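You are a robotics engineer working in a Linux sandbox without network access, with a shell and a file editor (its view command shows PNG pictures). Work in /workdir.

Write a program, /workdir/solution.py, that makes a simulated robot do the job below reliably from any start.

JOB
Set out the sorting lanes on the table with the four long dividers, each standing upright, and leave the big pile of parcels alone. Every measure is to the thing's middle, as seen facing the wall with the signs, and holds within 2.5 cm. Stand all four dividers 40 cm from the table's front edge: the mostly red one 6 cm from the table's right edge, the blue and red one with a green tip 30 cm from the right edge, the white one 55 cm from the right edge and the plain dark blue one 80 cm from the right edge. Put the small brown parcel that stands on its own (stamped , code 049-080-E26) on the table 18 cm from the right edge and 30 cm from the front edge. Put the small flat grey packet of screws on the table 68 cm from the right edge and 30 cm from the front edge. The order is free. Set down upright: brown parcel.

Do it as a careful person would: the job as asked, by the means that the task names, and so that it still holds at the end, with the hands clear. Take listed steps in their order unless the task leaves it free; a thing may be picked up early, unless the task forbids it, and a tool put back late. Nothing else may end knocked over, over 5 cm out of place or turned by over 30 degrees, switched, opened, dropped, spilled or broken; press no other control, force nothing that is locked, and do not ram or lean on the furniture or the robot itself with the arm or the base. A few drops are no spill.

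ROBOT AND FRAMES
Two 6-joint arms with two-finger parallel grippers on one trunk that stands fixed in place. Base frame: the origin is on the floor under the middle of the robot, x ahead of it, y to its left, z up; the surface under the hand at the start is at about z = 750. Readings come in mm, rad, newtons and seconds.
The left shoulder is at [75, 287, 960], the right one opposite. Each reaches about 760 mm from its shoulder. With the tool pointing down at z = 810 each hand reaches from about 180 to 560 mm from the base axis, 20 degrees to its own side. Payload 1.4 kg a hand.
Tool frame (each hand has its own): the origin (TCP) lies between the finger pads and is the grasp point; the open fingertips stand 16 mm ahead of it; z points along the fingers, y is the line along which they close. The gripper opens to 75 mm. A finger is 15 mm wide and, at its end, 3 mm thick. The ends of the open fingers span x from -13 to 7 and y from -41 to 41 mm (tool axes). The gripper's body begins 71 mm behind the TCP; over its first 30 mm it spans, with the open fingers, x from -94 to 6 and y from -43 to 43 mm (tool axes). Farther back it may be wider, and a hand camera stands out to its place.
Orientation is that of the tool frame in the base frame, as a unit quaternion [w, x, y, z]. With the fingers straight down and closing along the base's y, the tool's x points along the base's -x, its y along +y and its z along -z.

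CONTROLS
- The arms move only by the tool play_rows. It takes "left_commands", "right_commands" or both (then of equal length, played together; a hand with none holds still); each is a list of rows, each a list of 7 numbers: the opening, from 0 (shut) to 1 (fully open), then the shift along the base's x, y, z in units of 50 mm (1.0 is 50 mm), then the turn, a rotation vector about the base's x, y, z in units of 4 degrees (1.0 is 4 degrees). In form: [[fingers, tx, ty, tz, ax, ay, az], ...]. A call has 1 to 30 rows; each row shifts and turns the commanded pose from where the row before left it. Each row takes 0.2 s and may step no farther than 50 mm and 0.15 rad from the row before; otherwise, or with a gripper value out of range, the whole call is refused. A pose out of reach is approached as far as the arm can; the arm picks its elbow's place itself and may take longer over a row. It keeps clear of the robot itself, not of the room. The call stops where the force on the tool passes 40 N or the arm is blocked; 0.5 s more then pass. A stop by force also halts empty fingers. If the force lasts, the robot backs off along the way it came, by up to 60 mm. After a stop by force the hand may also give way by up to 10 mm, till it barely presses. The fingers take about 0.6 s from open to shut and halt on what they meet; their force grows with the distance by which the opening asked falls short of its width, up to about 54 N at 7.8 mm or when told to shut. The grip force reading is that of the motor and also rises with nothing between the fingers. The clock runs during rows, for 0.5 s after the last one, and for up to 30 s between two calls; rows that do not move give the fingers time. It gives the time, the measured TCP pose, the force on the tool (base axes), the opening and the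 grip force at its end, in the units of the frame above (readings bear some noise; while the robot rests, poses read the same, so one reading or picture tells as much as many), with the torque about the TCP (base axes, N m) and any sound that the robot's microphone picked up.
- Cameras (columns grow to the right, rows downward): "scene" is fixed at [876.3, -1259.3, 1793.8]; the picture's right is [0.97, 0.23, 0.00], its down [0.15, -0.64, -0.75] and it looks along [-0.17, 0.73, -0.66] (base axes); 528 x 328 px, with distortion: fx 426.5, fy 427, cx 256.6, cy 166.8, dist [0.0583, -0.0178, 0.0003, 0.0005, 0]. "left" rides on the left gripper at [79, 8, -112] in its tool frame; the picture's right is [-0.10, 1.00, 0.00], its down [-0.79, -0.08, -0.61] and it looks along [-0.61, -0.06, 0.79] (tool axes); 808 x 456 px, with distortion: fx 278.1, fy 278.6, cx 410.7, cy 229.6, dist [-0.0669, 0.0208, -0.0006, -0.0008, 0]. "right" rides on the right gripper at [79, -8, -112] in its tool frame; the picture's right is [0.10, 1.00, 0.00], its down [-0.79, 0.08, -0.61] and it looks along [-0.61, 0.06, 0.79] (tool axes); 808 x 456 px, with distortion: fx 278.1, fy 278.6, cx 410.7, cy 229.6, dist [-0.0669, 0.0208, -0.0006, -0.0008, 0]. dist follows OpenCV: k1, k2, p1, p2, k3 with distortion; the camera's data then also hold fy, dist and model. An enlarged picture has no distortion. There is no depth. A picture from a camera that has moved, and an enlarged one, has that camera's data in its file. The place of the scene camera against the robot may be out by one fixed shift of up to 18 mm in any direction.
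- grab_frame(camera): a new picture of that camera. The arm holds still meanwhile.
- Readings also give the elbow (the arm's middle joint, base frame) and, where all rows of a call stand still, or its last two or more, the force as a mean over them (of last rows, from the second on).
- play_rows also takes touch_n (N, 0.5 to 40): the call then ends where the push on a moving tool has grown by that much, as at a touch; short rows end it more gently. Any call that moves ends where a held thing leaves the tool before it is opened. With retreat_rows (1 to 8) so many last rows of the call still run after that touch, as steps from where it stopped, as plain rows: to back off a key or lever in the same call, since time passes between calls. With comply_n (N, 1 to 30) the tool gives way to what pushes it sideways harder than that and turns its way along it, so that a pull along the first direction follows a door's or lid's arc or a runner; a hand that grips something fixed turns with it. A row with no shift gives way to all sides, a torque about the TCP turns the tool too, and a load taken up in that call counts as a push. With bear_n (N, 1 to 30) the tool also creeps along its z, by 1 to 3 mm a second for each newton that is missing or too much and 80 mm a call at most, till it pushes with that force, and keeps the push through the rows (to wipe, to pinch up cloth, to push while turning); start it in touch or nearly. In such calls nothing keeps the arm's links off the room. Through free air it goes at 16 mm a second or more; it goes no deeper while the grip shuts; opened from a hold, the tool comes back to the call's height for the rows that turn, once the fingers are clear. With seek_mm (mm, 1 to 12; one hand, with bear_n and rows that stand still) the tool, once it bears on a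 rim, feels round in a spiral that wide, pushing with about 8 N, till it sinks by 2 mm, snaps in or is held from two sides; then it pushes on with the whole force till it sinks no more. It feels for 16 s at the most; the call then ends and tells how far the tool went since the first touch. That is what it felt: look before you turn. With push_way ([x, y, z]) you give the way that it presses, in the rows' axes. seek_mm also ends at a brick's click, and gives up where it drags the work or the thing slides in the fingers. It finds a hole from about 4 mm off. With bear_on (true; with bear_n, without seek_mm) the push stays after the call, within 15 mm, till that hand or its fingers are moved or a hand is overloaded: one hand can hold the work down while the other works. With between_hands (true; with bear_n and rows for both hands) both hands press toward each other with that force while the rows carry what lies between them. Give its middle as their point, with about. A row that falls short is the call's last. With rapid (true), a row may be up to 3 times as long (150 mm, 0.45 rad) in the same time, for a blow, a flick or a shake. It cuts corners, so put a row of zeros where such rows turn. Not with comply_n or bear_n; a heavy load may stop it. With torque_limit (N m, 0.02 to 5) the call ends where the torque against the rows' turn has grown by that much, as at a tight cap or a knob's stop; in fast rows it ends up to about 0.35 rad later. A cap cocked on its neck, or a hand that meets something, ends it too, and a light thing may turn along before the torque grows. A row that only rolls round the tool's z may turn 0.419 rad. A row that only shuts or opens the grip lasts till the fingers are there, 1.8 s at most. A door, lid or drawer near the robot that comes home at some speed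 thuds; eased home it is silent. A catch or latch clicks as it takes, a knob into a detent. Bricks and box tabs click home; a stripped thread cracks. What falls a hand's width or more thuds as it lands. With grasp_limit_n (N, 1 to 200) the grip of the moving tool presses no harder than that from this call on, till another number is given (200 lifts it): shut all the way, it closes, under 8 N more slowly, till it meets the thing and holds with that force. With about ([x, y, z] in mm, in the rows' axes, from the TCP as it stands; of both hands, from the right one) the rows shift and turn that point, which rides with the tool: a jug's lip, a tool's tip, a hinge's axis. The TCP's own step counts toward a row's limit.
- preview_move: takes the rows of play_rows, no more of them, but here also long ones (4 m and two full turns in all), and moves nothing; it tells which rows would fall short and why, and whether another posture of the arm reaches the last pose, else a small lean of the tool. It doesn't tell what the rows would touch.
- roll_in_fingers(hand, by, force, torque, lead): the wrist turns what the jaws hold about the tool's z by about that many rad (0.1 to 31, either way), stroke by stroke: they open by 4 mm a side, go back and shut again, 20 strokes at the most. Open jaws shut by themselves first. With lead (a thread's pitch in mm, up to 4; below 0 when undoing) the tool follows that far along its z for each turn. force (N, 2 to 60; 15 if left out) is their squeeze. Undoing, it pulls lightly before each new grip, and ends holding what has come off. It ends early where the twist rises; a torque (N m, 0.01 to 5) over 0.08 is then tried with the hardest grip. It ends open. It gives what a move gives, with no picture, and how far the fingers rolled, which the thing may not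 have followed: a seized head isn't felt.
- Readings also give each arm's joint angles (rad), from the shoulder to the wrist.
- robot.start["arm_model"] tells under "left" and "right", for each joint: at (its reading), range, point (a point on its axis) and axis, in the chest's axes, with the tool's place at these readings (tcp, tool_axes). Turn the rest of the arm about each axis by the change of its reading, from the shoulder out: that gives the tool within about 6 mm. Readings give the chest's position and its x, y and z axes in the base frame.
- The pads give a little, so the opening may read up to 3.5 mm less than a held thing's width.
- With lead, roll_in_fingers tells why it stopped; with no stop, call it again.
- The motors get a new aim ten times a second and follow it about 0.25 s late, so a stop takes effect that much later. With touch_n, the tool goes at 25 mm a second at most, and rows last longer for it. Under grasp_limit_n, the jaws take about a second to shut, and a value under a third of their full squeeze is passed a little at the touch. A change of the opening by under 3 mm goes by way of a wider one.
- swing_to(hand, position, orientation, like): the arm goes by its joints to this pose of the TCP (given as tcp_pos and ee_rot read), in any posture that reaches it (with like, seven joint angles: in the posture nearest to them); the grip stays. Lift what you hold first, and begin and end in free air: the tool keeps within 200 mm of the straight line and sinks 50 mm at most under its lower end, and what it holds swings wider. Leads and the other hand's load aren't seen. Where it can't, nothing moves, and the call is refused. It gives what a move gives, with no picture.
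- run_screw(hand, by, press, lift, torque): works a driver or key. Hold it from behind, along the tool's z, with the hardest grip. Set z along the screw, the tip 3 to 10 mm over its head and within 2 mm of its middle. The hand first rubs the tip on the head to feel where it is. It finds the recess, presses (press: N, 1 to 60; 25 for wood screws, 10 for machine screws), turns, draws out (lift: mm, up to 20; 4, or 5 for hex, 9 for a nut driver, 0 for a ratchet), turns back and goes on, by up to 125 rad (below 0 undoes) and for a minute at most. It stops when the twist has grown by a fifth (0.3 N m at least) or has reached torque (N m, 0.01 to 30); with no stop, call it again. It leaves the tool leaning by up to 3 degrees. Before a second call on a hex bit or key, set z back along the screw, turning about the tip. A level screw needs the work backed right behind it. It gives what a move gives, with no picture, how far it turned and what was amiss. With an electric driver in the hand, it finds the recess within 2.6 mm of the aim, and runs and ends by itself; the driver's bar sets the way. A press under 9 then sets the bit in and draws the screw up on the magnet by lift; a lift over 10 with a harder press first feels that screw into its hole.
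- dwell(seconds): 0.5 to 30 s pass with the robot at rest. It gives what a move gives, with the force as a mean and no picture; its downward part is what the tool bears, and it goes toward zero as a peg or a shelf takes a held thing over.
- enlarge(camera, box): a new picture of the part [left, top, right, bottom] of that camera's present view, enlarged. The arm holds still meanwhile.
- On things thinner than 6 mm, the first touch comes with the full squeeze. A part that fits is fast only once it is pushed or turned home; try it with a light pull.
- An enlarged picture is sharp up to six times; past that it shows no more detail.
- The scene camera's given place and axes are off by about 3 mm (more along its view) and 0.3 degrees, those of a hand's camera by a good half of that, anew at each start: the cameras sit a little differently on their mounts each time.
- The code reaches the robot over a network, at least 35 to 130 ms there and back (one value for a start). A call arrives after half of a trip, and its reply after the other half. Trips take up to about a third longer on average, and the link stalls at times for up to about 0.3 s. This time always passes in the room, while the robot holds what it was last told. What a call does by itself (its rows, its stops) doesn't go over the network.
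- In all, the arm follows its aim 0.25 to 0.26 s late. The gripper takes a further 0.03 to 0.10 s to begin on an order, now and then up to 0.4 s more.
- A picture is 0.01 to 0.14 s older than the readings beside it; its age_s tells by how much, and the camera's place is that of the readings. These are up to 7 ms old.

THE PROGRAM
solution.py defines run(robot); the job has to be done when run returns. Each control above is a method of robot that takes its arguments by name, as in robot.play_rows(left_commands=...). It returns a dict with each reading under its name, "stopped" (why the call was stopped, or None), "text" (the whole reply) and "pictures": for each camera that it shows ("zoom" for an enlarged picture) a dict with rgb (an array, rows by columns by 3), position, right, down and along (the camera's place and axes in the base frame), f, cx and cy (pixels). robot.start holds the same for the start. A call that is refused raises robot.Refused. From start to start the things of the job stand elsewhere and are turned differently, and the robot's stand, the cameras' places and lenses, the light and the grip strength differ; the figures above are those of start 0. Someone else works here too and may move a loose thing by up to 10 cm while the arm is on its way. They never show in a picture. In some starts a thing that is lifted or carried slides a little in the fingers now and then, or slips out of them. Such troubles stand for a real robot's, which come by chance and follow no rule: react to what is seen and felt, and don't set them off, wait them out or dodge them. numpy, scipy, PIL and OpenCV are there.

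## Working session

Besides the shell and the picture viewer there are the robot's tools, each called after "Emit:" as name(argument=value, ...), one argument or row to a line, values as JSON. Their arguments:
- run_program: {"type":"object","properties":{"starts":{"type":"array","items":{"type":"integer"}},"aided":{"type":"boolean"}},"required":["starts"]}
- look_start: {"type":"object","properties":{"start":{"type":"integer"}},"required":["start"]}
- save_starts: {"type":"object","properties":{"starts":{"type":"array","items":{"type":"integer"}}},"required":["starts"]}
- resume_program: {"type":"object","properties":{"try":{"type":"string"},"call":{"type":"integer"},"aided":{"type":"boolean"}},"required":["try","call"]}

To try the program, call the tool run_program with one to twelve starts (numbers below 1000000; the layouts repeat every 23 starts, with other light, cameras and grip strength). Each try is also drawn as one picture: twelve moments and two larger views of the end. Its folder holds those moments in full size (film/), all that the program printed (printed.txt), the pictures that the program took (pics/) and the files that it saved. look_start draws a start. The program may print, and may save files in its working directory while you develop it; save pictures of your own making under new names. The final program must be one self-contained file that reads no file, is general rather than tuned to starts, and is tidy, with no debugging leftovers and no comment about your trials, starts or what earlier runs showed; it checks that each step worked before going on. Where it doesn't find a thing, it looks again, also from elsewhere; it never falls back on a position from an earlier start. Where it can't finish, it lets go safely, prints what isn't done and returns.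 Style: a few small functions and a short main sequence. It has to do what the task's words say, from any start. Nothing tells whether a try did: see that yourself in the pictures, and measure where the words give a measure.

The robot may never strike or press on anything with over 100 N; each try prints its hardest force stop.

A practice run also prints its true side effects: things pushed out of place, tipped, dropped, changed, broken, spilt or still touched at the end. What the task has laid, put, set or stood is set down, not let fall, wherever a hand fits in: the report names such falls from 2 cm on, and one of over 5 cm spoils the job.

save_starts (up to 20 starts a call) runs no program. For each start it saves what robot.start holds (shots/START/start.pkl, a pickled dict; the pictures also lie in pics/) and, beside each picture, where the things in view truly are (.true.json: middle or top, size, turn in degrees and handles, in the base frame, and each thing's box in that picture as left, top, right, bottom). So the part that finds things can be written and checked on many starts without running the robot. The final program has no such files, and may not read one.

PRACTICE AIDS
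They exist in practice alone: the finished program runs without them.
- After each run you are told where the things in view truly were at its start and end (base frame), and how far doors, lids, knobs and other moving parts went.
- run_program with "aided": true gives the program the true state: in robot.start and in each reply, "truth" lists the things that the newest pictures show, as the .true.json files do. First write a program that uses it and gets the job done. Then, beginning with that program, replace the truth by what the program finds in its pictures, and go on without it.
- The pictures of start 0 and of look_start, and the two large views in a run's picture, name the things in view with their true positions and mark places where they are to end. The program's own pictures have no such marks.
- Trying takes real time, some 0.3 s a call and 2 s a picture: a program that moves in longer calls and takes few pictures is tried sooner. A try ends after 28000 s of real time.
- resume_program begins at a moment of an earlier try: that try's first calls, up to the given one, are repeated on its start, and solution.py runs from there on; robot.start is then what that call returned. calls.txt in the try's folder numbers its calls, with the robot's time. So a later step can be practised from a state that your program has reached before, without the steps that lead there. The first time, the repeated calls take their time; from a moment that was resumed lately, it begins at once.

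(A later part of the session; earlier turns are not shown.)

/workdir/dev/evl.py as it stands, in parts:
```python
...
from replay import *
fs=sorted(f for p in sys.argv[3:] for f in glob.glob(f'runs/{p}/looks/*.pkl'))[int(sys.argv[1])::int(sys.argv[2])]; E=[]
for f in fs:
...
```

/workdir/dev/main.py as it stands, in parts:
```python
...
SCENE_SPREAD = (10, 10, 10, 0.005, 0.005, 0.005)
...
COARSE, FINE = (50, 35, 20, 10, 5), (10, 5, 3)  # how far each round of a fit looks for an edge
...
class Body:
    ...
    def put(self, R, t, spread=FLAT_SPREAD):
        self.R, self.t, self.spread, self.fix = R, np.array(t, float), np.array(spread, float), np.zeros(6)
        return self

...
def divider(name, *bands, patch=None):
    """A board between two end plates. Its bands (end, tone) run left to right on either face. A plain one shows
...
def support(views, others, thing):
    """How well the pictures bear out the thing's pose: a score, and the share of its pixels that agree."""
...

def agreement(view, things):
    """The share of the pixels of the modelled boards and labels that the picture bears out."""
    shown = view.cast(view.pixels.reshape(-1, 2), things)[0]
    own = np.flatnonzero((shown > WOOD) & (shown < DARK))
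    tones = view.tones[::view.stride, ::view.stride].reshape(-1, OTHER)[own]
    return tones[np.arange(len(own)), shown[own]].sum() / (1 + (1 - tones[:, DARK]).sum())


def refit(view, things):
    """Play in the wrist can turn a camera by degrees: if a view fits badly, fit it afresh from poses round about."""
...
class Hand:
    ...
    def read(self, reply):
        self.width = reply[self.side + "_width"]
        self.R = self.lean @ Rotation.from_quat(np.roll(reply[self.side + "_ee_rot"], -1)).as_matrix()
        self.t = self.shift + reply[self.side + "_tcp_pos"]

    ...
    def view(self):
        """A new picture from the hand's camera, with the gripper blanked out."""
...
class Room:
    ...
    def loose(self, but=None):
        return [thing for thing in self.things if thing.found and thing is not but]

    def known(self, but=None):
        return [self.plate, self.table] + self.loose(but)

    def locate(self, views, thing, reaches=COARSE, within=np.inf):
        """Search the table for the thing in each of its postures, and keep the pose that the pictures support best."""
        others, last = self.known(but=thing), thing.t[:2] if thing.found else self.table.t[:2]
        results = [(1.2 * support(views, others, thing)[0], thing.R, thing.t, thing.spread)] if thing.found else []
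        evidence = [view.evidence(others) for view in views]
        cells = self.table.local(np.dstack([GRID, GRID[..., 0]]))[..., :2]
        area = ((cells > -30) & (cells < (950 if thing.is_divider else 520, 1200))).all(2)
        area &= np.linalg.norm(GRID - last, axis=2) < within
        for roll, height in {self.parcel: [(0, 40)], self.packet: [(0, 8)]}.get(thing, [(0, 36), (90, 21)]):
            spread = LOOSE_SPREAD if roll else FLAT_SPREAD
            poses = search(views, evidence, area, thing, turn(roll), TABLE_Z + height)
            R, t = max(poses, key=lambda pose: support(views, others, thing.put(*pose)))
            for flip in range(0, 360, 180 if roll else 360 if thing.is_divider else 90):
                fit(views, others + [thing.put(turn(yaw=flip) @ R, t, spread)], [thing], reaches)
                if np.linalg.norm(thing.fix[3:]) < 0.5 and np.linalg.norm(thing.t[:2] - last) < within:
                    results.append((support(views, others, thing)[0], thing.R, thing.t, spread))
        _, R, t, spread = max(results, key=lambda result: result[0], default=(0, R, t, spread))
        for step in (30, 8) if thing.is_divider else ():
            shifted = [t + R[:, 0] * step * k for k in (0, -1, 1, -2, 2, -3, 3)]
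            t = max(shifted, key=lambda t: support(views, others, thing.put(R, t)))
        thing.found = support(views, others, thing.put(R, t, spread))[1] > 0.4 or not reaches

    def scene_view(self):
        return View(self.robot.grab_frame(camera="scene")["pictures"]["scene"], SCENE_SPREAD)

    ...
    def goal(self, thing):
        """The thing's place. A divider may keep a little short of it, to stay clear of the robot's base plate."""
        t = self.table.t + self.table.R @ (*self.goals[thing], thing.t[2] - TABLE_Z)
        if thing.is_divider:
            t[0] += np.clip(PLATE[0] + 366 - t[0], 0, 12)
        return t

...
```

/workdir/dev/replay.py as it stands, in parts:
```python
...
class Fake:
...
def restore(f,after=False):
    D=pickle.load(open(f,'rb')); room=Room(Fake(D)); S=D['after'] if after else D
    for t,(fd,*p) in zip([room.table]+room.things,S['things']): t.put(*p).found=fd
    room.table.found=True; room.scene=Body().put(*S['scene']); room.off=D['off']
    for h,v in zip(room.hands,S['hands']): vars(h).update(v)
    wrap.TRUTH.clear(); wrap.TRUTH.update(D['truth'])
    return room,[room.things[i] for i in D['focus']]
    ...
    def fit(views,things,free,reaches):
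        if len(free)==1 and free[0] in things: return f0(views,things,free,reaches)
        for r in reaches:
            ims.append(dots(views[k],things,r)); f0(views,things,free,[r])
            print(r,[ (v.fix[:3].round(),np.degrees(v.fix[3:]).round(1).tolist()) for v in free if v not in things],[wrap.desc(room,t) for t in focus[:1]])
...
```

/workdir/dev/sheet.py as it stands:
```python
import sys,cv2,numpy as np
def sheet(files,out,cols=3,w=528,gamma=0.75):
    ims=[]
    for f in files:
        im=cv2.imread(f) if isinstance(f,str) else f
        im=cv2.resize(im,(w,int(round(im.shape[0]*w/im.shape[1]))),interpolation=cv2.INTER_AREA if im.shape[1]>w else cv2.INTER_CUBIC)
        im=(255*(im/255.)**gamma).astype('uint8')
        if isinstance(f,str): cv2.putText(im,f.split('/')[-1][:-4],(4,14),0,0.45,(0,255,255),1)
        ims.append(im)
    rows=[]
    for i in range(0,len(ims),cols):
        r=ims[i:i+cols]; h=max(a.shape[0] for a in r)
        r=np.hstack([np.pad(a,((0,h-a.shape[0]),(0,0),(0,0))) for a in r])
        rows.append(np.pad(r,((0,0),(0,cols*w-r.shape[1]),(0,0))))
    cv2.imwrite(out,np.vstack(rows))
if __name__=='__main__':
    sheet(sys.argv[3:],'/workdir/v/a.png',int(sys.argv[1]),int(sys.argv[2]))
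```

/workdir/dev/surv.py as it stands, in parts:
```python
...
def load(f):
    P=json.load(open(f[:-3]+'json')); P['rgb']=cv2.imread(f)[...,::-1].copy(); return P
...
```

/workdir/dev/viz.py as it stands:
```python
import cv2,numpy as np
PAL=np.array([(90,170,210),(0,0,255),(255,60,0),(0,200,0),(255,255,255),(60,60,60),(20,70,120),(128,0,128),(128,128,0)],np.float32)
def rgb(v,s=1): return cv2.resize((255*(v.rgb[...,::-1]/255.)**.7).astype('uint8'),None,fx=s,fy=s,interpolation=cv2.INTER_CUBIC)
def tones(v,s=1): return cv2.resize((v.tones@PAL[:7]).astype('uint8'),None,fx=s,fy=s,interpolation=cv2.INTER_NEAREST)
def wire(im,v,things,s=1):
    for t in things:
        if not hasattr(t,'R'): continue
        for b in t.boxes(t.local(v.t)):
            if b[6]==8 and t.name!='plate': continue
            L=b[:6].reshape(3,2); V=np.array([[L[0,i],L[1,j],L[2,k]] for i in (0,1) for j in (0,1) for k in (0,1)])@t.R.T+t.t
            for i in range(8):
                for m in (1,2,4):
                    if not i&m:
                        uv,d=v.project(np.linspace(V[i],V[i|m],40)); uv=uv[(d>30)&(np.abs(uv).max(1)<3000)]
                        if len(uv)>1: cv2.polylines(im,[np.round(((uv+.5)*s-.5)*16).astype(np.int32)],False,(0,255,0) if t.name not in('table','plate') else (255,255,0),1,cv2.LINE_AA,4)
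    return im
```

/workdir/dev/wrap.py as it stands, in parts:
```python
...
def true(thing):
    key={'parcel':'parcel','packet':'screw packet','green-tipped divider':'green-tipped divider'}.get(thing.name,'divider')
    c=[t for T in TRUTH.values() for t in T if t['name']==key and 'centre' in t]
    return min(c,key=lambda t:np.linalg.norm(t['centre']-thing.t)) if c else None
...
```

```bash
cd /workdir && cp dev/main_054.py solution.py; ls runs | tail -2; cut -c1-170 runs/055*/log.txt | head -90
```

```text
054_start1023
055_start1016
survey True table [ 164. -562.  750.] -0.38 off [-2. -2.  0.]
   green [ 567. -263.  786.] -1.4 sh0.89 e[-1. -1.  0.] ey-0.4 tilt0
   red d [ 570. -506.  786.] -0.3 sh0.84 e[-3. -0. -0.] ey-0.3 tilt0
   blue  [570. 329. 786.] -0.6 sh0.74 e[3. 1. 0.] ey-0.6 tilt0
   white [567. -14. 786.] -1.0 sh0.91 e[1. 0. 0.] ey-0.0 tilt0
   parce [ 467. -378.  790.] 1.3 sh0.63 e[-5. -0. -0.] ey2.3 tilt0
   packe [463. 118. 758.] 0.1 sh0.77 e[ 1.  2. -0.] ey0.1 tilt0
look#14 gre[-1. -1.] red[-7.  1.] blu[  5. -94.] whi[ 0. -0.] par[-3. -7.] pac[ 5. -1.]
SLIDE blue divider goal [569. 235. 786.]
  look#22 blue  [569. 329. 786.] -0.6 sh0.69 e[2. 1. 0.] ey-0.6 tilt0 | l [443.  331.4 893.6] y-0.7 w30.0
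  look#27 blue  [553. 329. 786.] -0.5 sh0.68 e[-14.   1.   0.] ey-0.5 tilt0 | l [448.3 331.2 853.2] y-0.7 w30.0
  look#33 blue  [566. 329. 786.] -0.6 sh0.70 e[-1.  1.  0.] ey-0.6 tilt0 | l [432.5 330.4 876.2] y-0.6 w30.0
  look#38 blue  [642. 329. 786.] -0.6 sh0.69 e[74.  0.  0.] ey-0.6 tilt0 | l [446.4 331.4 875.4] y-0.3 w30.0
  look#45 blue  [566. 330. 786.] -0.7 sh0.70 e[-1.  1.  0.] ey-0.7 tilt0 | l [517.6 328.3 874. ] y-0.6 w30.0
  look#50 blue  [644. 329. 786.] -0.6 sh0.70 e[76.  0.  0.] ey-0.6 tilt0 | l [444.5 329.7 874.4] y-0.9 w30.0
  look#55 blue  [566. 330. 786.] -0.6 sh0.70 e[-1.  1.  0.] ey-0.6 tilt0 | l [523.2 329.5 875.4] y-0.3 w30.0
look#61 gre[-1. -1.] red[-7.  1.] blu[  4. -94.] whi[ 0. -0.] par[-3. -7.] pac[ 5. -1.]
SLIDE blue divider goal [569. 235. 786.]
  look#67 blue  [567. 329. 786.] -0.6 sh0.69 e[-1.  1.  0.] ey-0.6 tilt0 | l [448.7 330.6 895.9] y-1.1 w30.0
  look#72 blue  [512. 330. 786.] -0.6 sh0.68 e[-55.   1.   0.] ey-0.6 tilt0 | l [449.  331.3 854.4] y-0.8 w30.0
  look#78 blue  [567. 329. 786.] -0.6 sh0.70 e[-1.  1.  0.] ey-0.6 tilt0 | l [391.8 330.9 874.1] y-0.6 w30.0
  look#83 blue  [567. 329. 786.] -0.6 sh0.69 e[0. 1. 0.] ey-0.6 tilt0 | l [446.6 332.1 875.9] y-0.4 w30.0
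  look#88 blue  [564. 329. 786.] -0.5 sh0.70 e[-4.  1.  0.] ey-0.5 tilt0 | l [446.1 329.7 853.7] y-0.5 w30.0
    move#92 [444. 330. 792.] err [3. 1. 9.] T F [ 1. -2.  2.] w30.0
  look#97 blue  [678. 329. 786.] -0.5 sh0.64 e[111.   0.   0.] ey-0.5 tilt0 | l [444.7 329.4 788.9] y-0.9 w30.0
  look#103 blue  [568. 330. 786.] -0.7 sh0.70 e[0. 2. 0.] ey-0.7 tilt0 | l [556.1 329.8 873.1] y-0.3 w30.0
  look#108 blue  [642. 329. 786.] -0.6 sh0.69 e[74.  0.  0.] ey-0.6 tilt0 | l [447.3 331.2 875. ] y-0.9 w30.0
look#114 gre[-2. -1.] red[-7.  1.] blu[ -1. -94.] whi[-0. -0.] par[-3. -7.] pac[ 5. -1.]
SLIDE blue divider goal [569. 235. 786.]
  look#120 blue  [564. 329. 786.] -0.6 sh0.69 e[-3.  1.  0.] ey-0.6 tilt0 | l [450.4 329.9 894.9] y-1.1 w29.6
  look#125 blue  [502. 330. 786.] -0.6 sh0.68 e[-65.   1.   0.] ey-0.6 tilt0 | l [445.3 331.8 852.7] y-0.8 w29.6
  look#131 blue  [565. 329. 786.] -0.6 sh0.70 e[-2.  1.  0.] ey-0.6 tilt0 | l [381.  332.4 873.1] y-0.6 w29.6
  look#136 blue  [565. 329. 786.] -0.6 sh0.69 e[-2.  1.  0.] ey-0.6 tilt0 | l [443.3 330.8 874. ] y-0.3 w29.6
  look#141 blue  [658. 329. 786.] -0.5 sh0.70 e[90.  0.  0.] ey-0.5 tilt0 | l [444.  329.7 853.5] y-0.6 w29.6
  look#147 blue  [566. 330. 786.] -0.7 sh0.70 e[-1.  1.  0.] ey-0.7 tilt0 | l [538.5 328.7 873.2] y-0.8 w29.6
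  look#152 blue  [557. 330. 786.] -0.6 sh0.70 e[-10.   1.   0.] ey-0.6 tilt0 | l [445.9 328.7 873.1] y-0.6 w29.6
look#158 gre[-2. -1.] red[-6.  1.] blu[  3. -94.] whi[ 0. -0.] par[-2. -7.] pac[ 5. -1.]
SLIDE blue divider goal [569. 235. 786.]
  look#164 blue  [563. 329. 786.] -0.6 sh0.71 e[-4.  1.  0.] ey-0.6 tilt0 | l [446.3 328.5 896.3] y-0.6 w30.2
  look#169 blue  [481. 330. 786.] -0.5 sh0.69 e[-86.   2.   0.] ey-0.5 tilt0 | l [443.6 331.6 851.9] y-0.9 w30.2
  look#175 blue  [570. 329. 786.] -0.6 sh0.70 e[3. 1. 0.] ey-0.6 tilt0 | l [362.8 333.9 875.4] y-0.7 w30.2
  look#180 blue  [566. 329. 786.] -0.6 sh0.70 e[-2.  1.  0.] ey-0.6 tilt0 | l [449.2 330.7 873.8] y-0.4 w30.2
  look#187 blue  [546. 329. 786.] -0.5 sh0.71 e[-21.   1.   0.] ey-0.5 tilt0 | l [445.2 329.4 853.4] y-0.6 w30.2
  look#193 blue  [565. 329. 786.] -0.6 sh0.70 e[-3.  1.  0.] ey-0.6 tilt0 | l [427.  330.  873.7] y-0.9 w30.2
  look#197 blue  [564. 329. 786.] -0.6 sh0.70 e[-3.  1.  0.] ey-0.6 tilt0 | l [443.9 331.4 876. ] y-0.4 w30.2
look#203 gre[-2. -1.] red[-6.  2.] blu[ -0. -94.] whi[ 0. -0.] par[-3. -7.] pac[ 5. -1.]
SLIDE blue divider goal [569. 235. 786.]
  look#209 blue  [565. 329. 786.] -0.6 sh0.71 e[-2.  1.  0.] ey-0.6 tilt0 | l [451.6 329.3 897. ] y-0.7 w30.4
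  look#214 blue  [553. 329. 786.] -0.5 sh0.71 e[-14.   1.   0.] ey-0.5 tilt0 | l [445.5 329.6 853.5] y-0.6 w30.4
  look#220 blue  [608. 329. 786.] -0.6 sh0.70 e[40.  0.  0.] ey-0.6 tilt0 | l [432.4 332.  872.5] y-0.4 w30.4
  look#225 blue  [519. 330. 786.] -0.6 sh0.71 e[-48.   1.   0.] ey-0.6 tilt0 | l [486.7 329.5 875.1] y-0.6 w30.4
  look#229 blue  [566. 329. 786.] -0.6 sh0.72 e[-1.  1.  0.] ey-0.6 tilt0 | l [400.6 328.6 874.9] y-0.4 w30.4
  look#233 blue  [655. 328. 786.] -0.6 sh0.69 e[88.  0.  0.] ey-0.6 tilt0 | l [445.3 332.2 875. ] y-0.5 w30.4
  look#238 blue  [568. 330. 786.] -0.7 sh0.69 e[1. 1. 0.] ey-0.7 tilt0 | l [536.4 329.9 875.7] y-0.5 w30.4
look#244 gre[-2. -1.] red[-6.  2.] blu[  6. -94.] whi[ 0. -0.] par[-3. -7.] pac[ 5. -1.]
SLIDE blue divider goal [569. 235. 786.]
  look#250 blue  [643. 329. 786.] -0.6 sh0.70 e[75.  0.  0.] ey-0.6 tilt0 | l [441.9 329.  895.5] y-1.1 w30.2
  look#257 blue  [565. 330. 786.] -0.7 sh0.70 e[-3.  1.  0.] ey-0.7 tilt0 | l [520.8 330.3 871.9] y-0.2 w30.2
  look#262 blue  [564. 329. 786.] -0.6 sh0.70 e[-3.  1.  0.] ey-0.6 tilt0 | l [443.3 330.3 873.9] y-0.9 w30.2
  look#267 blue  [564. 329. 786.] -0.5 sh0.69 e[-3.  1.  0.] ey-0.5 tilt0 | l [442.9 331.5 852.9] y-0.7 w30.2
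    move#272 [444. 330. 792.] err [ 3. -0.  4.] T F [2. 0. 1.] w30.2
  look#276 blue  [678. 328. 786.] -0.4 sh0.63 e[111.   0.   0.] ey-0.4 tilt0 | l [445.6 330.3 790.9] y-0.5 w30.2
  look#284 blue  [568. 330. 786.] -0.7 sh0.70 e[1. 2. 0.] ey-0.7 tilt0 | l [554.1 330.  871.3] y-0.2 w30.2
  look#291 blue  [567. 329. 786.] -0.6 sh0.68 e[-1.  1.  0.] ey-0.6 tilt0 | l [448.  331.7 874.8] y-0.8 w30.2
  look#296 blue  [662. 328. 786.] -0.5 sh0.69 e[95. -0.  0.] ey-0.5 tilt0 | l [444.8 331.  852.3] y-0.5 w30.2
look#303 gre[-2. -1.] red[-7.  1.] blu[ -1. -94.] whi[ 0. -0.] par[-2. -7.] pac[ 5. -1.]
SLIDE blue divider goal [569. 235. 786.]
  look#309 blue  [566. 329. 786.] -0.6 sh0.70 e[-1.  1.  0.] ey-0.6 tilt0 | l [450.7 329.6 895.3] y-0.9 w30.0
  look#314 blue  [476. 330. 786.] -0.6 sh0.69 e[-91.   2.   0.] ey-0.6 tilt0 | l [447.6 332.5 854.3] y-0.8 w30.0
  look#321 blue  [565. 329. 786.] -0.6 sh0.70 e[-3.  1.  0.] ey-0.6 tilt0 | l [358.1 332.6 874.3] y-0.8 w30.0
  look#325 blue  [564. 329. 786.] -0.6 sh0.69 e[-3.  1.  0.] ey-0.6 tilt0 | l [441.9 332.2 873. ] y-0.9 w30.0
  look#330 blue  [564. 329. 786.] -0.6 sh0.70 e[-3.  1.  0.] ey-0.6 tilt0 | l [442.5 329.4 853.7] y-0.4 w30.0
    move#333 [444. 330. 792.] err [-1. -1. -1.] T F [0. 1. 2.] w30.0
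  look#338 blue  [678. 329. 786.] -0.5 sh0.65 e[111.   0.   0.] ey-0.5 tilt0 | l [445.1 329.4 788.2] y-0.8 w30.0
  look#344 blue  [567. 330. 786.] -0.7 sh0.70 e[0. 2. 0.] ey-0.7 tilt0 | l [557.6 329.8 874.9] y-0.3 w30.0
  look#351 blue  [569. 329. 786.] -0.6 sh0.69 e[1. 1. 0.] ey-0.6 tilt0 | l [448.5 331.7 875.2] y-0.7 w30.0
look#357 gre[-2. -1.] red[-6.  2.] blu[ -1. -94.] whi[ 0. -0.] par[-3. -7.] pac[ 5. -1.]
SLIDE blue divider goal [569. 235. 786.]
  look#363 blue  [566. 329. 786.] -0.6 sh0.70 e[-1.  1.  0.] ey-0.6 tilt0 | l [450.9 329.8 896.5] y-0.9 w30.0
  look#368 blue  [464. 330. 786.] -0.5 sh0.69 e[-103.    2.    0.] ey-0.5 tilt0 | l [448.1 333.3 854.3] y-0.5 w30.0
  look#376 blue  [518. 330. 786.] -0.6 sh0.68 e[-50.   1.   0.] ey-0.6 tilt0 | l [344.5 331.8 872.4] y-1.0 w30.0
  look#381 blue  [565. 329. 786.] -0.6 sh0.70 e[-2.  1.  0.] ey-0.6 tilt0 | l [398.  330.  874.2] y-0.8 w30.0
  look#385 blue  [636. 329. 786.] -0.6 sh0.70 e[69.  0.  0.] ey-0.6 tilt0 | l [446.9 331.3 874.5] y-0.4 w30.0
  look#390 blue  [568. 330. 786.] -0.6 sh0.70 e[1. 1. 0.] ey-0.6 tilt0 | l [516.6 329.3 876.4] y-0.6 w30.0
  look#396 blue  [559. 330. 786.] -0.6 sh0.70 e[-8.  1.  0.] ey-0.6 tilt0 | l [446.8 330.3 873.7] y-0.6 w30.0
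look#402 gre[-2. -1.] red[-6.  1.] blu[ -1. -94.] whi[ 0. -0.] par[-3. -7.] pac[ 5. -1.]
done 899s
```

```bash
cd /workdir && python3 dev/t28.py 055_start1016:038:2 | tail -45;  python3 dev/t28.py 055_start1016:314:2 | tail -28
```

```text
before [566. 329. 786.]
  fit 3 [566. 329. 786.] -> [566. 329. 786.]
     sup [566. 329. 786.] -0.6 [19.84, 0.69]
     sup [380. 330. 786.] 0.0 [15.38, 0.63]
     sup [790. 330. 786.] 0.0 [11.19, 0.56]
     sup [730. 400. 786.] 15.0 [1.3, 0.24]
  fit 1 [380. 330. 786.] -> [388. 331. 786.]
     sup [380. 360. 771.] 0.0 [0.18, 0.1]
     sup [810. 360. 771.] 0.0 [0.25, 0.11]
     sup [380. 280. 771.] 18.0 [0.11, 0.08]
  fit 1 [810. 360. 771.] -> [824. 345. 761.]
  fit 1 [810. 360. 771.] -> [825. 342. 755.]
     sup [566. 329. 786.] -0.6 [19.84, 0.69]
     sup [536. 330. 786.] -0.6 [19.52, 0.68]
     sup [596. 329. 786.] -0.6 [19.6, 0.68]
     sup [506. 330. 786.] -0.6 [19.36, 0.68]
     sup [626. 329. 786.] -0.6 [19.43, 0.68]
     sup [476. 330. 786.] -0.6 [18.99, 0.68]
     sup [656. 328. 786.] -0.6 [19.88, 0.69]
     sup [656. 328. 786.] -0.6 [19.88, 0.69]
     sup [648. 329. 786.] -0.6 [19.83, 0.69]
     sup [664. 328. 786.] -0.6 [19.71, 0.69]
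     sup [640. 329. 786.] -0.6 [19.57, 0.69]
     sup [672. 328. 786.] -0.6 [19.65, 0.69]
     sup [632. 329. 786.] -0.6 [19.57, 0.68]
     sup [680. 328. 786.] -0.6 [19.64, 0.69]
     sup [656. 328. 786.] -0.6 [19.88, 0.69]
  fit 3 [656. 328. 786.] -> [642. 329. 786.]
blue  [642. 329. 786.] -0.6 sh0.69 e[74.  0.  0.] ey-0.6 tilt0
-150 [14.54, 0.61] [[16.5, 0.84], [1.17, 0.35], [0.38, 0.24]]
-120 [16.28, 0.63] [[18.05, 0.87], [1.49, 0.39], [0.42, 0.24]]
-90 [17.97, 0.66] [[19.63, 0.9], [1.79, 0.43], [0.52, 0.26]]
-60 [19.23, 0.67] [[20.41, 0.91], [2.06, 0.45], [0.6, 0.27]]
-30 [19.95, 0.69] [[19.83, 0.91], [2.57, 0.5], [0.68, 0.29]]
0 [20.63, 0.7] [[19.09, 0.9], [3.15, 0.55], [0.79, 0.31]]
30 [19.94, 0.69] [[18.32, 0.89], [3.38, 0.56], [0.73, 0.29]]
60 [19.57, 0.68] [[18.33, 0.89], [2.99, 0.54], [0.75, 0.3]]
90 [19.9, 0.69] [[18.33, 0.89], [2.88, 0.53], [0.77, 0.3]]
  fit 1 [820. 360. 771.] -> [816. 344. 761.]
  fit 1 [820. 360. 771.] -> [815. 348. 774.]
     sup [570. 329. 786.] -0.5 [20.47, 0.68]
     sup [540. 330. 786.] -0.5 [20.53, 0.69]
     sup [600. 329. 786.] -0.5 [20.42, 0.68]
     sup [510. 330. 786.] -0.5 [20.59, 0.69]
     sup [630. 329. 786.] -0.5 [20.6, 0.68]
     sup [480. 330. 786.] -0.5 [20.66, 0.69]
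     sup [660. 328. 786.] -0.5 [20.51, 0.69]
     sup [480. 330. 786.] -0.5 [20.66, 0.69]
     sup [472. 330. 786.] -0.5 [20.4, 0.69]
     sup [488. 330. 786.] -0.5 [20.59, 0.69]
     sup [464. 330. 786.] -0.5 [20.23, 0.68]
     sup [496. 330. 786.] -0.5 [20.46, 0.69]
     sup [456. 330. 786.] -0.5 [19.83, 0.68]
     sup [504. 330. 786.] -0.5 [20.63, 0.69]
     sup [480. 330. 786.] -0.5 [20.66, 0.69]
  fit 3 [480. 330. 786.] -> [476. 330. 786.]
blue  [476. 330. 786.] -0.6 sh0.69 e[-91.   2.   0.] ey-0.6 tilt0
-150 [18.62, 0.66] [[17.16, 0.86], [3.13, 0.51], [0.46, 0.26]]
-120 [19.51, 0.68] [[18.29, 0.88], [3.32, 0.53], [0.46, 0.26]]
-90 [20.71, 0.69] [[19.64, 0.91], [3.49, 0.54], [0.56, 0.27]]
-60 [20.21, 0.68] [[19.74, 0.91], [3.15, 0.52], [0.61, 0.28]]
-30 [19.81, 0.67] [[19.62, 0.91], [3.01, 0.51], [0.63, 0.28]]
0 [19.34, 0.67] [[19.42, 0.9], [2.77, 0.49], [0.65, 0.28]]
30 [18.78, 0.66] [[19.23, 0.9], [2.64, 0.48], [0.69, 0.29]]
60 [18.39, 0.65] [[19.04, 0.9], [2.36, 0.46], [0.78, 0.3]]
90 [17.95, 0.65] [[18.84, 0.9], [2.12, 0.44], [0.77, 0.3]]
```

View /workdir/v/a.png

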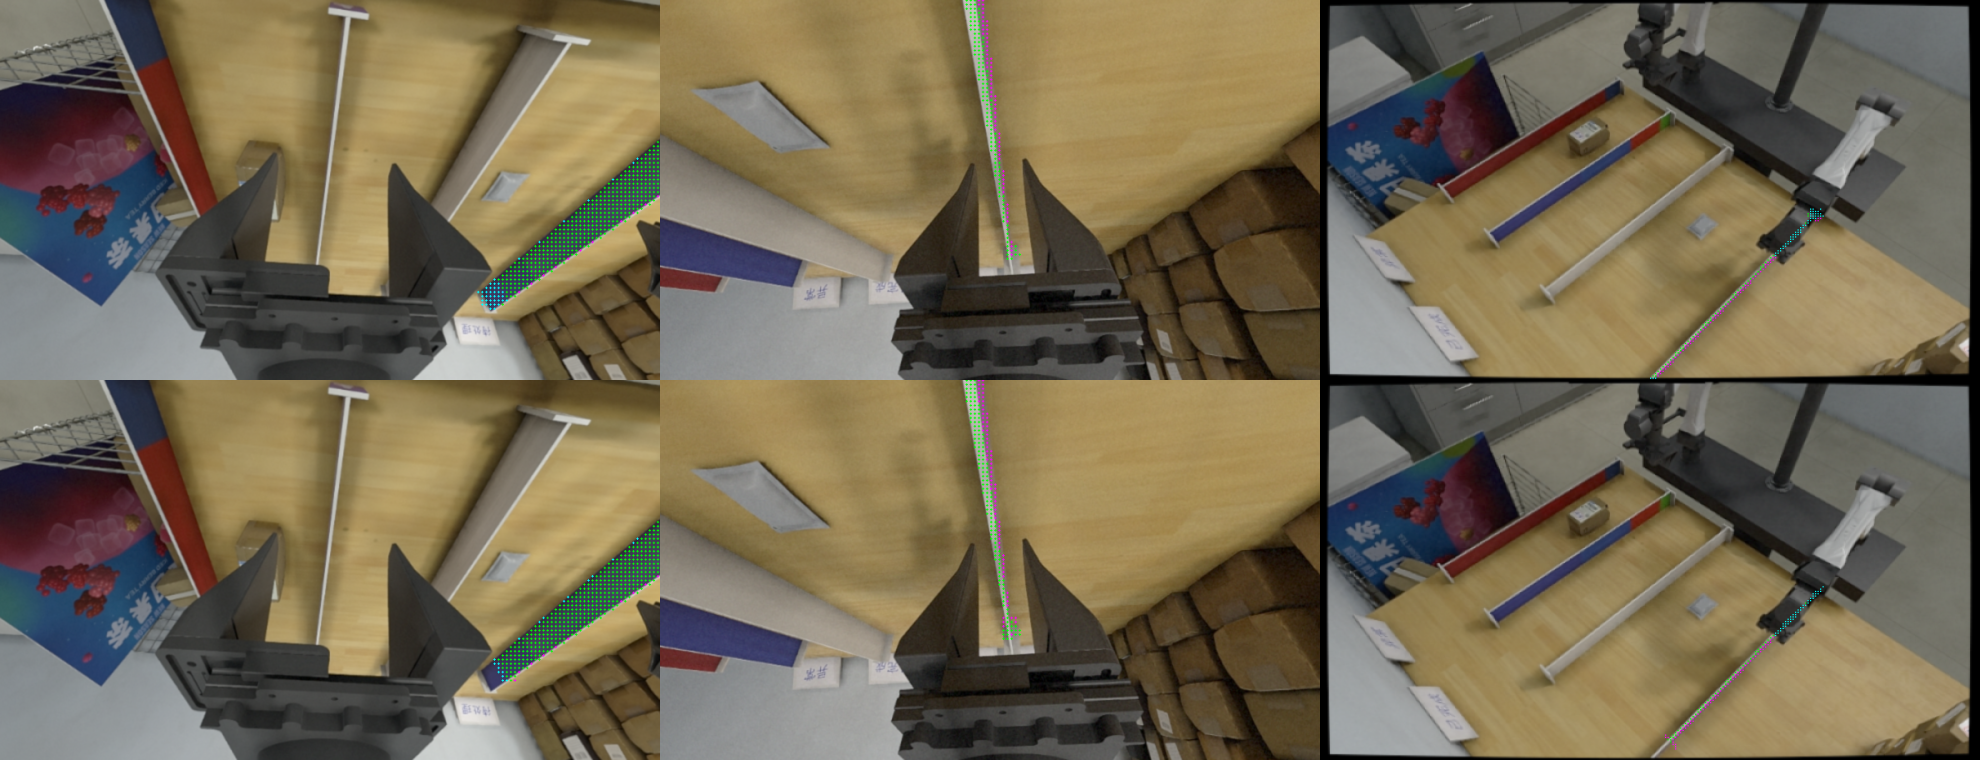

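```bash
cd /workdir && cat dev/replay.py; for r in runs/0[345]*; do n=$(ls $r/looks 2>/dev/null | wc -l); [ $n -gt 0 ] && echo -n "${r#runs/}:$n "; done; nproc; df -h . | tail -1
```

```text
import sys,pickle,glob; sys.path.insert(0,'/workdir/dev')
import wrap,main
from main import *
from viz import *
from sheet import sheet
class Fake:
    def __init__(s,D): s.D=D; s.start={f'{k}_{n}':v for k in('left','right') for n,v in dict(width=75,ee_rot=[1,0,0,0],tcp_pos=[0,0,0]).items()}
    def grab_frame(s,camera): return dict(pictures={camera:s.D['pics'][camera]})
def restore(f,after=False):
    D=pickle.load(open(f,'rb')); room=Room(Fake(D)); S=D['after'] if after else D
    for t,(fd,*p) in zip([room.table]+room.things,S['things']): t.put(*p).found=fd
    room.table.found=True; room.scene=Body().put(*S['scene']); room.off=D['off']
    for h,v in zip(room.hands,S['hands']): vars(h).update(v)
    wrap.TRUTH.clear(); wrap.TRUTH.update(D['truth'])
    return room,[room.things[i] for i in D['focus']]
def dots(v,things,reach=3):
    im=rgb(v)
    for t in things:
        P,n,f=match_edges(v,things,t,reach)
        for a,b in zip(v.project(P)[0],f):
            cv2.line(im,tuple(np.round(a).astype(int)),tuple(np.round(b).astype(int)),(255,0,255),1); cv2.circle(im,tuple(np.round(a).astype(int)),2,(0,255,0),-1)
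    return im
if __name__=='__main__':
    room,focus=restore(sys.argv[1]); ims=[]; f0=main.fit; k=int(sys.argv[2])
    def fit(views,things,free,reaches):
        if len(free)==1 and free[0] in things: return f0(views,things,free,reaches)
        for r in reaches:
            ims.append(dots(views[k],things,r)); f0(views,things,free,[r])
            print(r,[ (v.fix[:3].round(),np.degrees(v.fix[3:]).round(1).tolist()) for v in free if v not in things],[wrap.desc(room,t) for t in focus[:1]])
    main.fit=fit; room.look(focus); [print(wrap.desc(room,t)) for t in focus]
    sheet(ims[:6],'v/a.png',3,640,1)
030_start12:13 030_start19:24 030_start21:24 030_start4:24 031_start12:17 031_start19:14 031_start21:9 031_start4:9 033_start19:21 033_start21:9 033_start27:11 033_start42:21 033_start58:17 034_start0:39 034_start10:40 034_start11:41 034_start12:71 034_start19:48 034_start21:50 034_start4:51 034_start9:37 035_start13:43 035_start14:42 035_start15:47 035_start16:90 035_start17:50 035_start18:35 035_start20:37 035_start22:35 035_start27:46 035_start42:44 035_start44:47 035_start58:61 037_start1:41 037_start15:37 037_start16:39 037_start17:34 037_start2:39 037_start3:42 037_start5:39 037_start50:49 037_start6:35 037_start65:47 037_start7:33 037_start8:36 041_start65:2 042_start65:1 044_start65:5 045_start207:35 045_start209:34 045_start211:48 045_start213:35 045_start216:37 045_start217:43 045_start219:50 045_start220:37 045_start221:45 045_start225:39 045_start226:43 045_start228:51 055_start1016:68 2
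/dev/vda        252G   16G   66G  19% /
```

```bash
cd /workdir && cat > dev/t34.py <<'EOF'
"""Curves of support along a divider's length, for all stored looks at one divider."""
import sys,pickle,glob; sys.path.insert(0,'/workdir/dev')
from replay import *
from multiprocessing import Pool
cv2.setNumThreads(1)
SH=np.arange(-120,121,8)
def one(f):
    try: room,focus=restore(f)
    except Exception as e: return None
    if len(focus)!=1 or not focus[0].is_divider or not focus[0].found: return None
    t=focus[0]; tr=wrap.true(t)
    if not tr: return None
    moving=[h.view() for h in room.hands]; views=moving+[room.scene_view().put(room.scene.R,room.scene.t,SCENE_SPREAD)]
    for x in room.loose(): x.put(x.R,x.t,x.spread)
    prior=t.t.copy()
    fit(views,room.known(),moving+[t],COARSE[2:])
    for v in moving: refit(v,room.known())
    R,p=t.R,t.t.copy(); others=room.known(but=t)
    e=(tr['centre']+room.off-p)@R
    return dict(f=f,name=t.name,up=t.upright,e=e,prior=(prior-p)@R,c=np.array([support(views,others,t.put(R,p+R[:,0]*s))[0] for s in SH]))
if __name__=='__main__':
    fs=sorted(f for p in sys.argv[2:] for f in glob.glob(f'runs/{p}/looks/*.pkl'))
    pickle.dump([r for r in Pool(2).map(one,fs,8) if r],open(sys.argv[1],'wb'))
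EOF
export OMP_NUM_THREADS=1 OPENBLAS_NUM_THREADS=1; time python3 dev/t34.py dev/curves1.pkl '055*' '045*'
```

```text
real	2m52.106s
user	5m31.976s
sys	0m4.648s
```

```bash
cd /workdir && export OMP_NUM_THREADS=1 OPENBLAS_NUM_THREADS=1; time python3 dev/t34.py dev/curves2.pkl '037*' '035*'
```

```text
real	5m38.618s
user	10m51.298s
sys	0m8.541s
```

```bash
cd /workdir && cat > dev/t35.py <<'EOF'
import pickle,numpy as np
np.set_printoptions(precision=2,suppress=True,linewidth=220)
D=pickle.load(open('dev/curves1.pkl','rb'))+pickle.load(open('dev/curves2.pkl','rb')); SH=np.arange(-120,121,8)
D=[d for d in D if abs(d['e'][1])<15 and abs(d['e'][2])<15]
print(len(D))
bad=[d for d in D if '055' in d['f'] and abs(d['e'][0])<8]; oth=[d for d in D if '055' not in d['f']]
print('1016 good priors',len(bad),'gain max',np.sort([d['c'].max()/d['c'][15] for d in bad]))
need=[d for d in oth if abs(d['e'][0])>10]
print('needing a shift',len(need))
for d in need:
    k=np.abs(SH-d['e'][0]).argmin(); print(d['f'][5:-4],d['name'][:5],d['up'],'e%.0f'%d['e'][0],'best',SH[d['c'].argmax()],'gain true %.3f best %.3f'%(d['c'][k]/d['c'][15],d['c'].max()/d['c'][15]))
for name,pen in [('none',lambda s:1+0*s)]+[(f'lin{p}',lambda s,p=p:1-p*np.abs(s)) for p in (3e-4,6e-4,1e-3,1.5e-3)]+[(f'flat{p}',lambda s,p=p:1-p*(s!=0)) for p in (.03,.05,.08)]:
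    out=[]
    for G in (bad,[d for d in oth if abs(d['e'][0])<=10],need):
        E=np.array([SH[(d['c']*pen(SH)).argmax()]-d['e'][0] for d in G]); out.append(f'{(abs(E)>12).sum()}/{(abs(E)>25).sum()}/{len(E)}')
    print(name,out)
EOF
python3 dev/t35.py
```

```text
1014
1016 good priors 45 gain max [1.   1.   1.   1.   1.   1.   1.   1.   1.   1.   1.   1.   1.   1.   1.   1.   1.   1.   1.   1.   1.   1.   1.01 1.01 1.01 1.01 1.01 1.01 1.01 1.01 1.01 1.01 1.01 1.01 1.01 1.01 1.01 1.02 1.02 1.02 1.02 1.02 1.02
 1.02 1.02]
needing a shift 8
045_start216/looks/164 white True e-21 best -24 gain true 1.069 best 1.069
045_start217/looks/131 white True e-90 best -88 gain true 1.107 best 1.107
045_start217/looks/135 white True e-95 best -96 gain true 1.117 best 1.117
045_start217/looks/141 white True e-95 best -96 gain true 1.108 best 1.108
045_start217/looks/152 white True e97 best 96 gain true 1.202 best 1.202
045_start217/looks/157 white True e107 best 104 gain true 1.614 best 1.614
035_start15/looks/279 blue  True e-34 best -40 gain true 1.065 best 1.065
035_start22/looks/167 white True e28 best 32 gain true 1.119 best 1.121
none ['29/24/45', '1/0/944', '0/0/8']
lin0.0003 ['5/1/45', '0/0/944', '0/0/8']
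lin0.0006 ['0/0/45', '0/0/944', '0/0/8']
lin0.001 ['0/0/45', '0/0/944', '0/0/8']
lin0.0015 ['0/0/45', '0/0/944', '3/3/8']
flat0.03 ['0/0/45', '0/0/944', '0/0/8']
flat0.05 ['0/0/45', '0/0/944', '0/0/8']
flat0.08 ['0/0/45', '0/0/944', '2/1/8']
```

```bash
cd /workdir && python3 - <<'EOF'
s=open('dev/main.py').read()
old='''        for step in (30, 8) if thing.is_divider else ():
            shifted = [t + R[:, 0] * step * k for k in (0, -1, 1, -2, 2, -3, 3)]
            t = max(shifted, key=lambda t: support(views, others, thing.put(R, t)))
'''
new='''        if thing.is_divider:
            t = best_along(views, others, thing, R, t)
'''
assert old in s; s=s.replace(old,new)
old='''def agreement(view, things):'''
new='''def best_along(views, others, board, R, t):
    """A divider's place along its length. Its ends may be hidden, so it takes clear evidence to shift it."""
    def score(place):
        return support(views, others, board.put(R, place))[0]

    best = t
    for step in (30, 8):
        best = max((best + R[:, 0] * step * k for k in range(-3, 4)), key=score)
    return best if score(best) > 1.04 * score(t) else t


def agreement(view, things):'''
assert s.count(old)==1; s=s.replace(old,new)
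open('dev/main.py','w').write(s)
EOF
cat > solution.py <<'EOF'
import sys; sys.path.insert(0,"/workdir/dev")
from wrap import run
EOF
```

```text
(no output)
```

Emit:
resume_program(
  try="054_start1016",
  call=363,
  aided=true,
)

```text
start 1016: the program ran to its end; ended at 503 s after 56 calls; force stops 0; side effects: none; picture: runs/056_start1016/film.png
truly, at the start (base frame, mm): divider middle [686.0, -418.0, 786.0], turned -90.0 degrees; sorting table top [795.0, -50.0, 750.0], turned -90.0 degrees; parcel middle [350.0, -260.0, 790.0], turned 0.0 degrees; green-tipped divider middle [628.0, -70.0, 786.0], turned -90.0 degrees; divider middle [652.0, 84.0, 786.0], turned -90.0 degrees; screw packet middle [432.0, 194.0, 758.0], turned 75.0 degrees; divider middle [291.0, 164.0, 801.0], turned -90.0 degrees
truly, at the end (base frame, mm): divider middle [575.0, -504.0, 786.0], turned -90.0 degrees; sorting table top [795.0, -50.0, 750.0], turned -90.0 degrees; parcel middle [474.0, -376.0, 790.0], turned -1.0 degrees; green-tipped divider middle [570.0, -261.0, 786.0], turned -91.0 degrees; divider middle [568.0, -13.0, 786.0], turned -91.0 degrees; screw packet middle [464.0, 117.0, 758.0], turned 0.0 degrees; divider middle [568.0, 235.0, 786.0], turned -90.0 degrees
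```

```bash
cd /workdir && cp dev/main_054.py solution.py; cut -c1-170 runs/056*/log.txt | tail -n +8 | head -40
```

```text
look#14 gre[-1. -2.] red[-7.  1.] blu[  1. -94.] whi[ 0. -1.] par[-2. -7.] pac[ 5. -1.]
SLIDE blue divider goal [569. 235. 786.]
  look#21 blue  [566. 329. 786.] -0.6 sh0.68 e[-1.  1.  0.] ey-0.6 tilt0 | l [447.8 331.2 894.1] y-1.2 w30.0
  look#25 blue  [564. 329. 786.] -0.5 sh0.68 e[-3.  1.  0.] ey-0.5 tilt0 | l [446.9 330.9 854.8] y-0.9 w30.0
    move#30 [444. 330. 792.] err [ 2.  0. 11.] T F [0. 0. 2.] w30.0
  look#34 blue  [564. 330. 786.] -0.5 sh0.62 e[-3.  1.  0.] ey-0.5 tilt0 | l [446.  332.1 788.9] y-0.3 w30.0
    jaws 7.3 -> l [445.4 330.9 787.5] y-0.4 w8.2
    jaws 7.3 -> l [445.3 331.6 786.8] y-0.3 w6.5
  look#43 blue  [571. 261. 786.] -1.0 sh0.64 e[3. 1. 0.] ey-0.0 tilt0 | l [448.  259.5 786.2] y-5.6 w6.5
  look#48 blue  [568. 235. 786.] -0.5 sh0.67 e[ 2.  0. -1.] ey-0.5 tilt1 | l [445.3 233.  786.5] y-5.6 w6.5
look#56 gre[-2. -2.] red[-6.  1.] blu[0. 0.] whi[ 0. -1.] par[-2. -7.] pac[ 5. -1.]
done 149s
```

```bash
cd /workdir && cat > solution.py <<'EOF'
import sys; sys.path.insert(0,"/workdir/dev")
from wrap import run
EOF
```

```text
(no output)
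```

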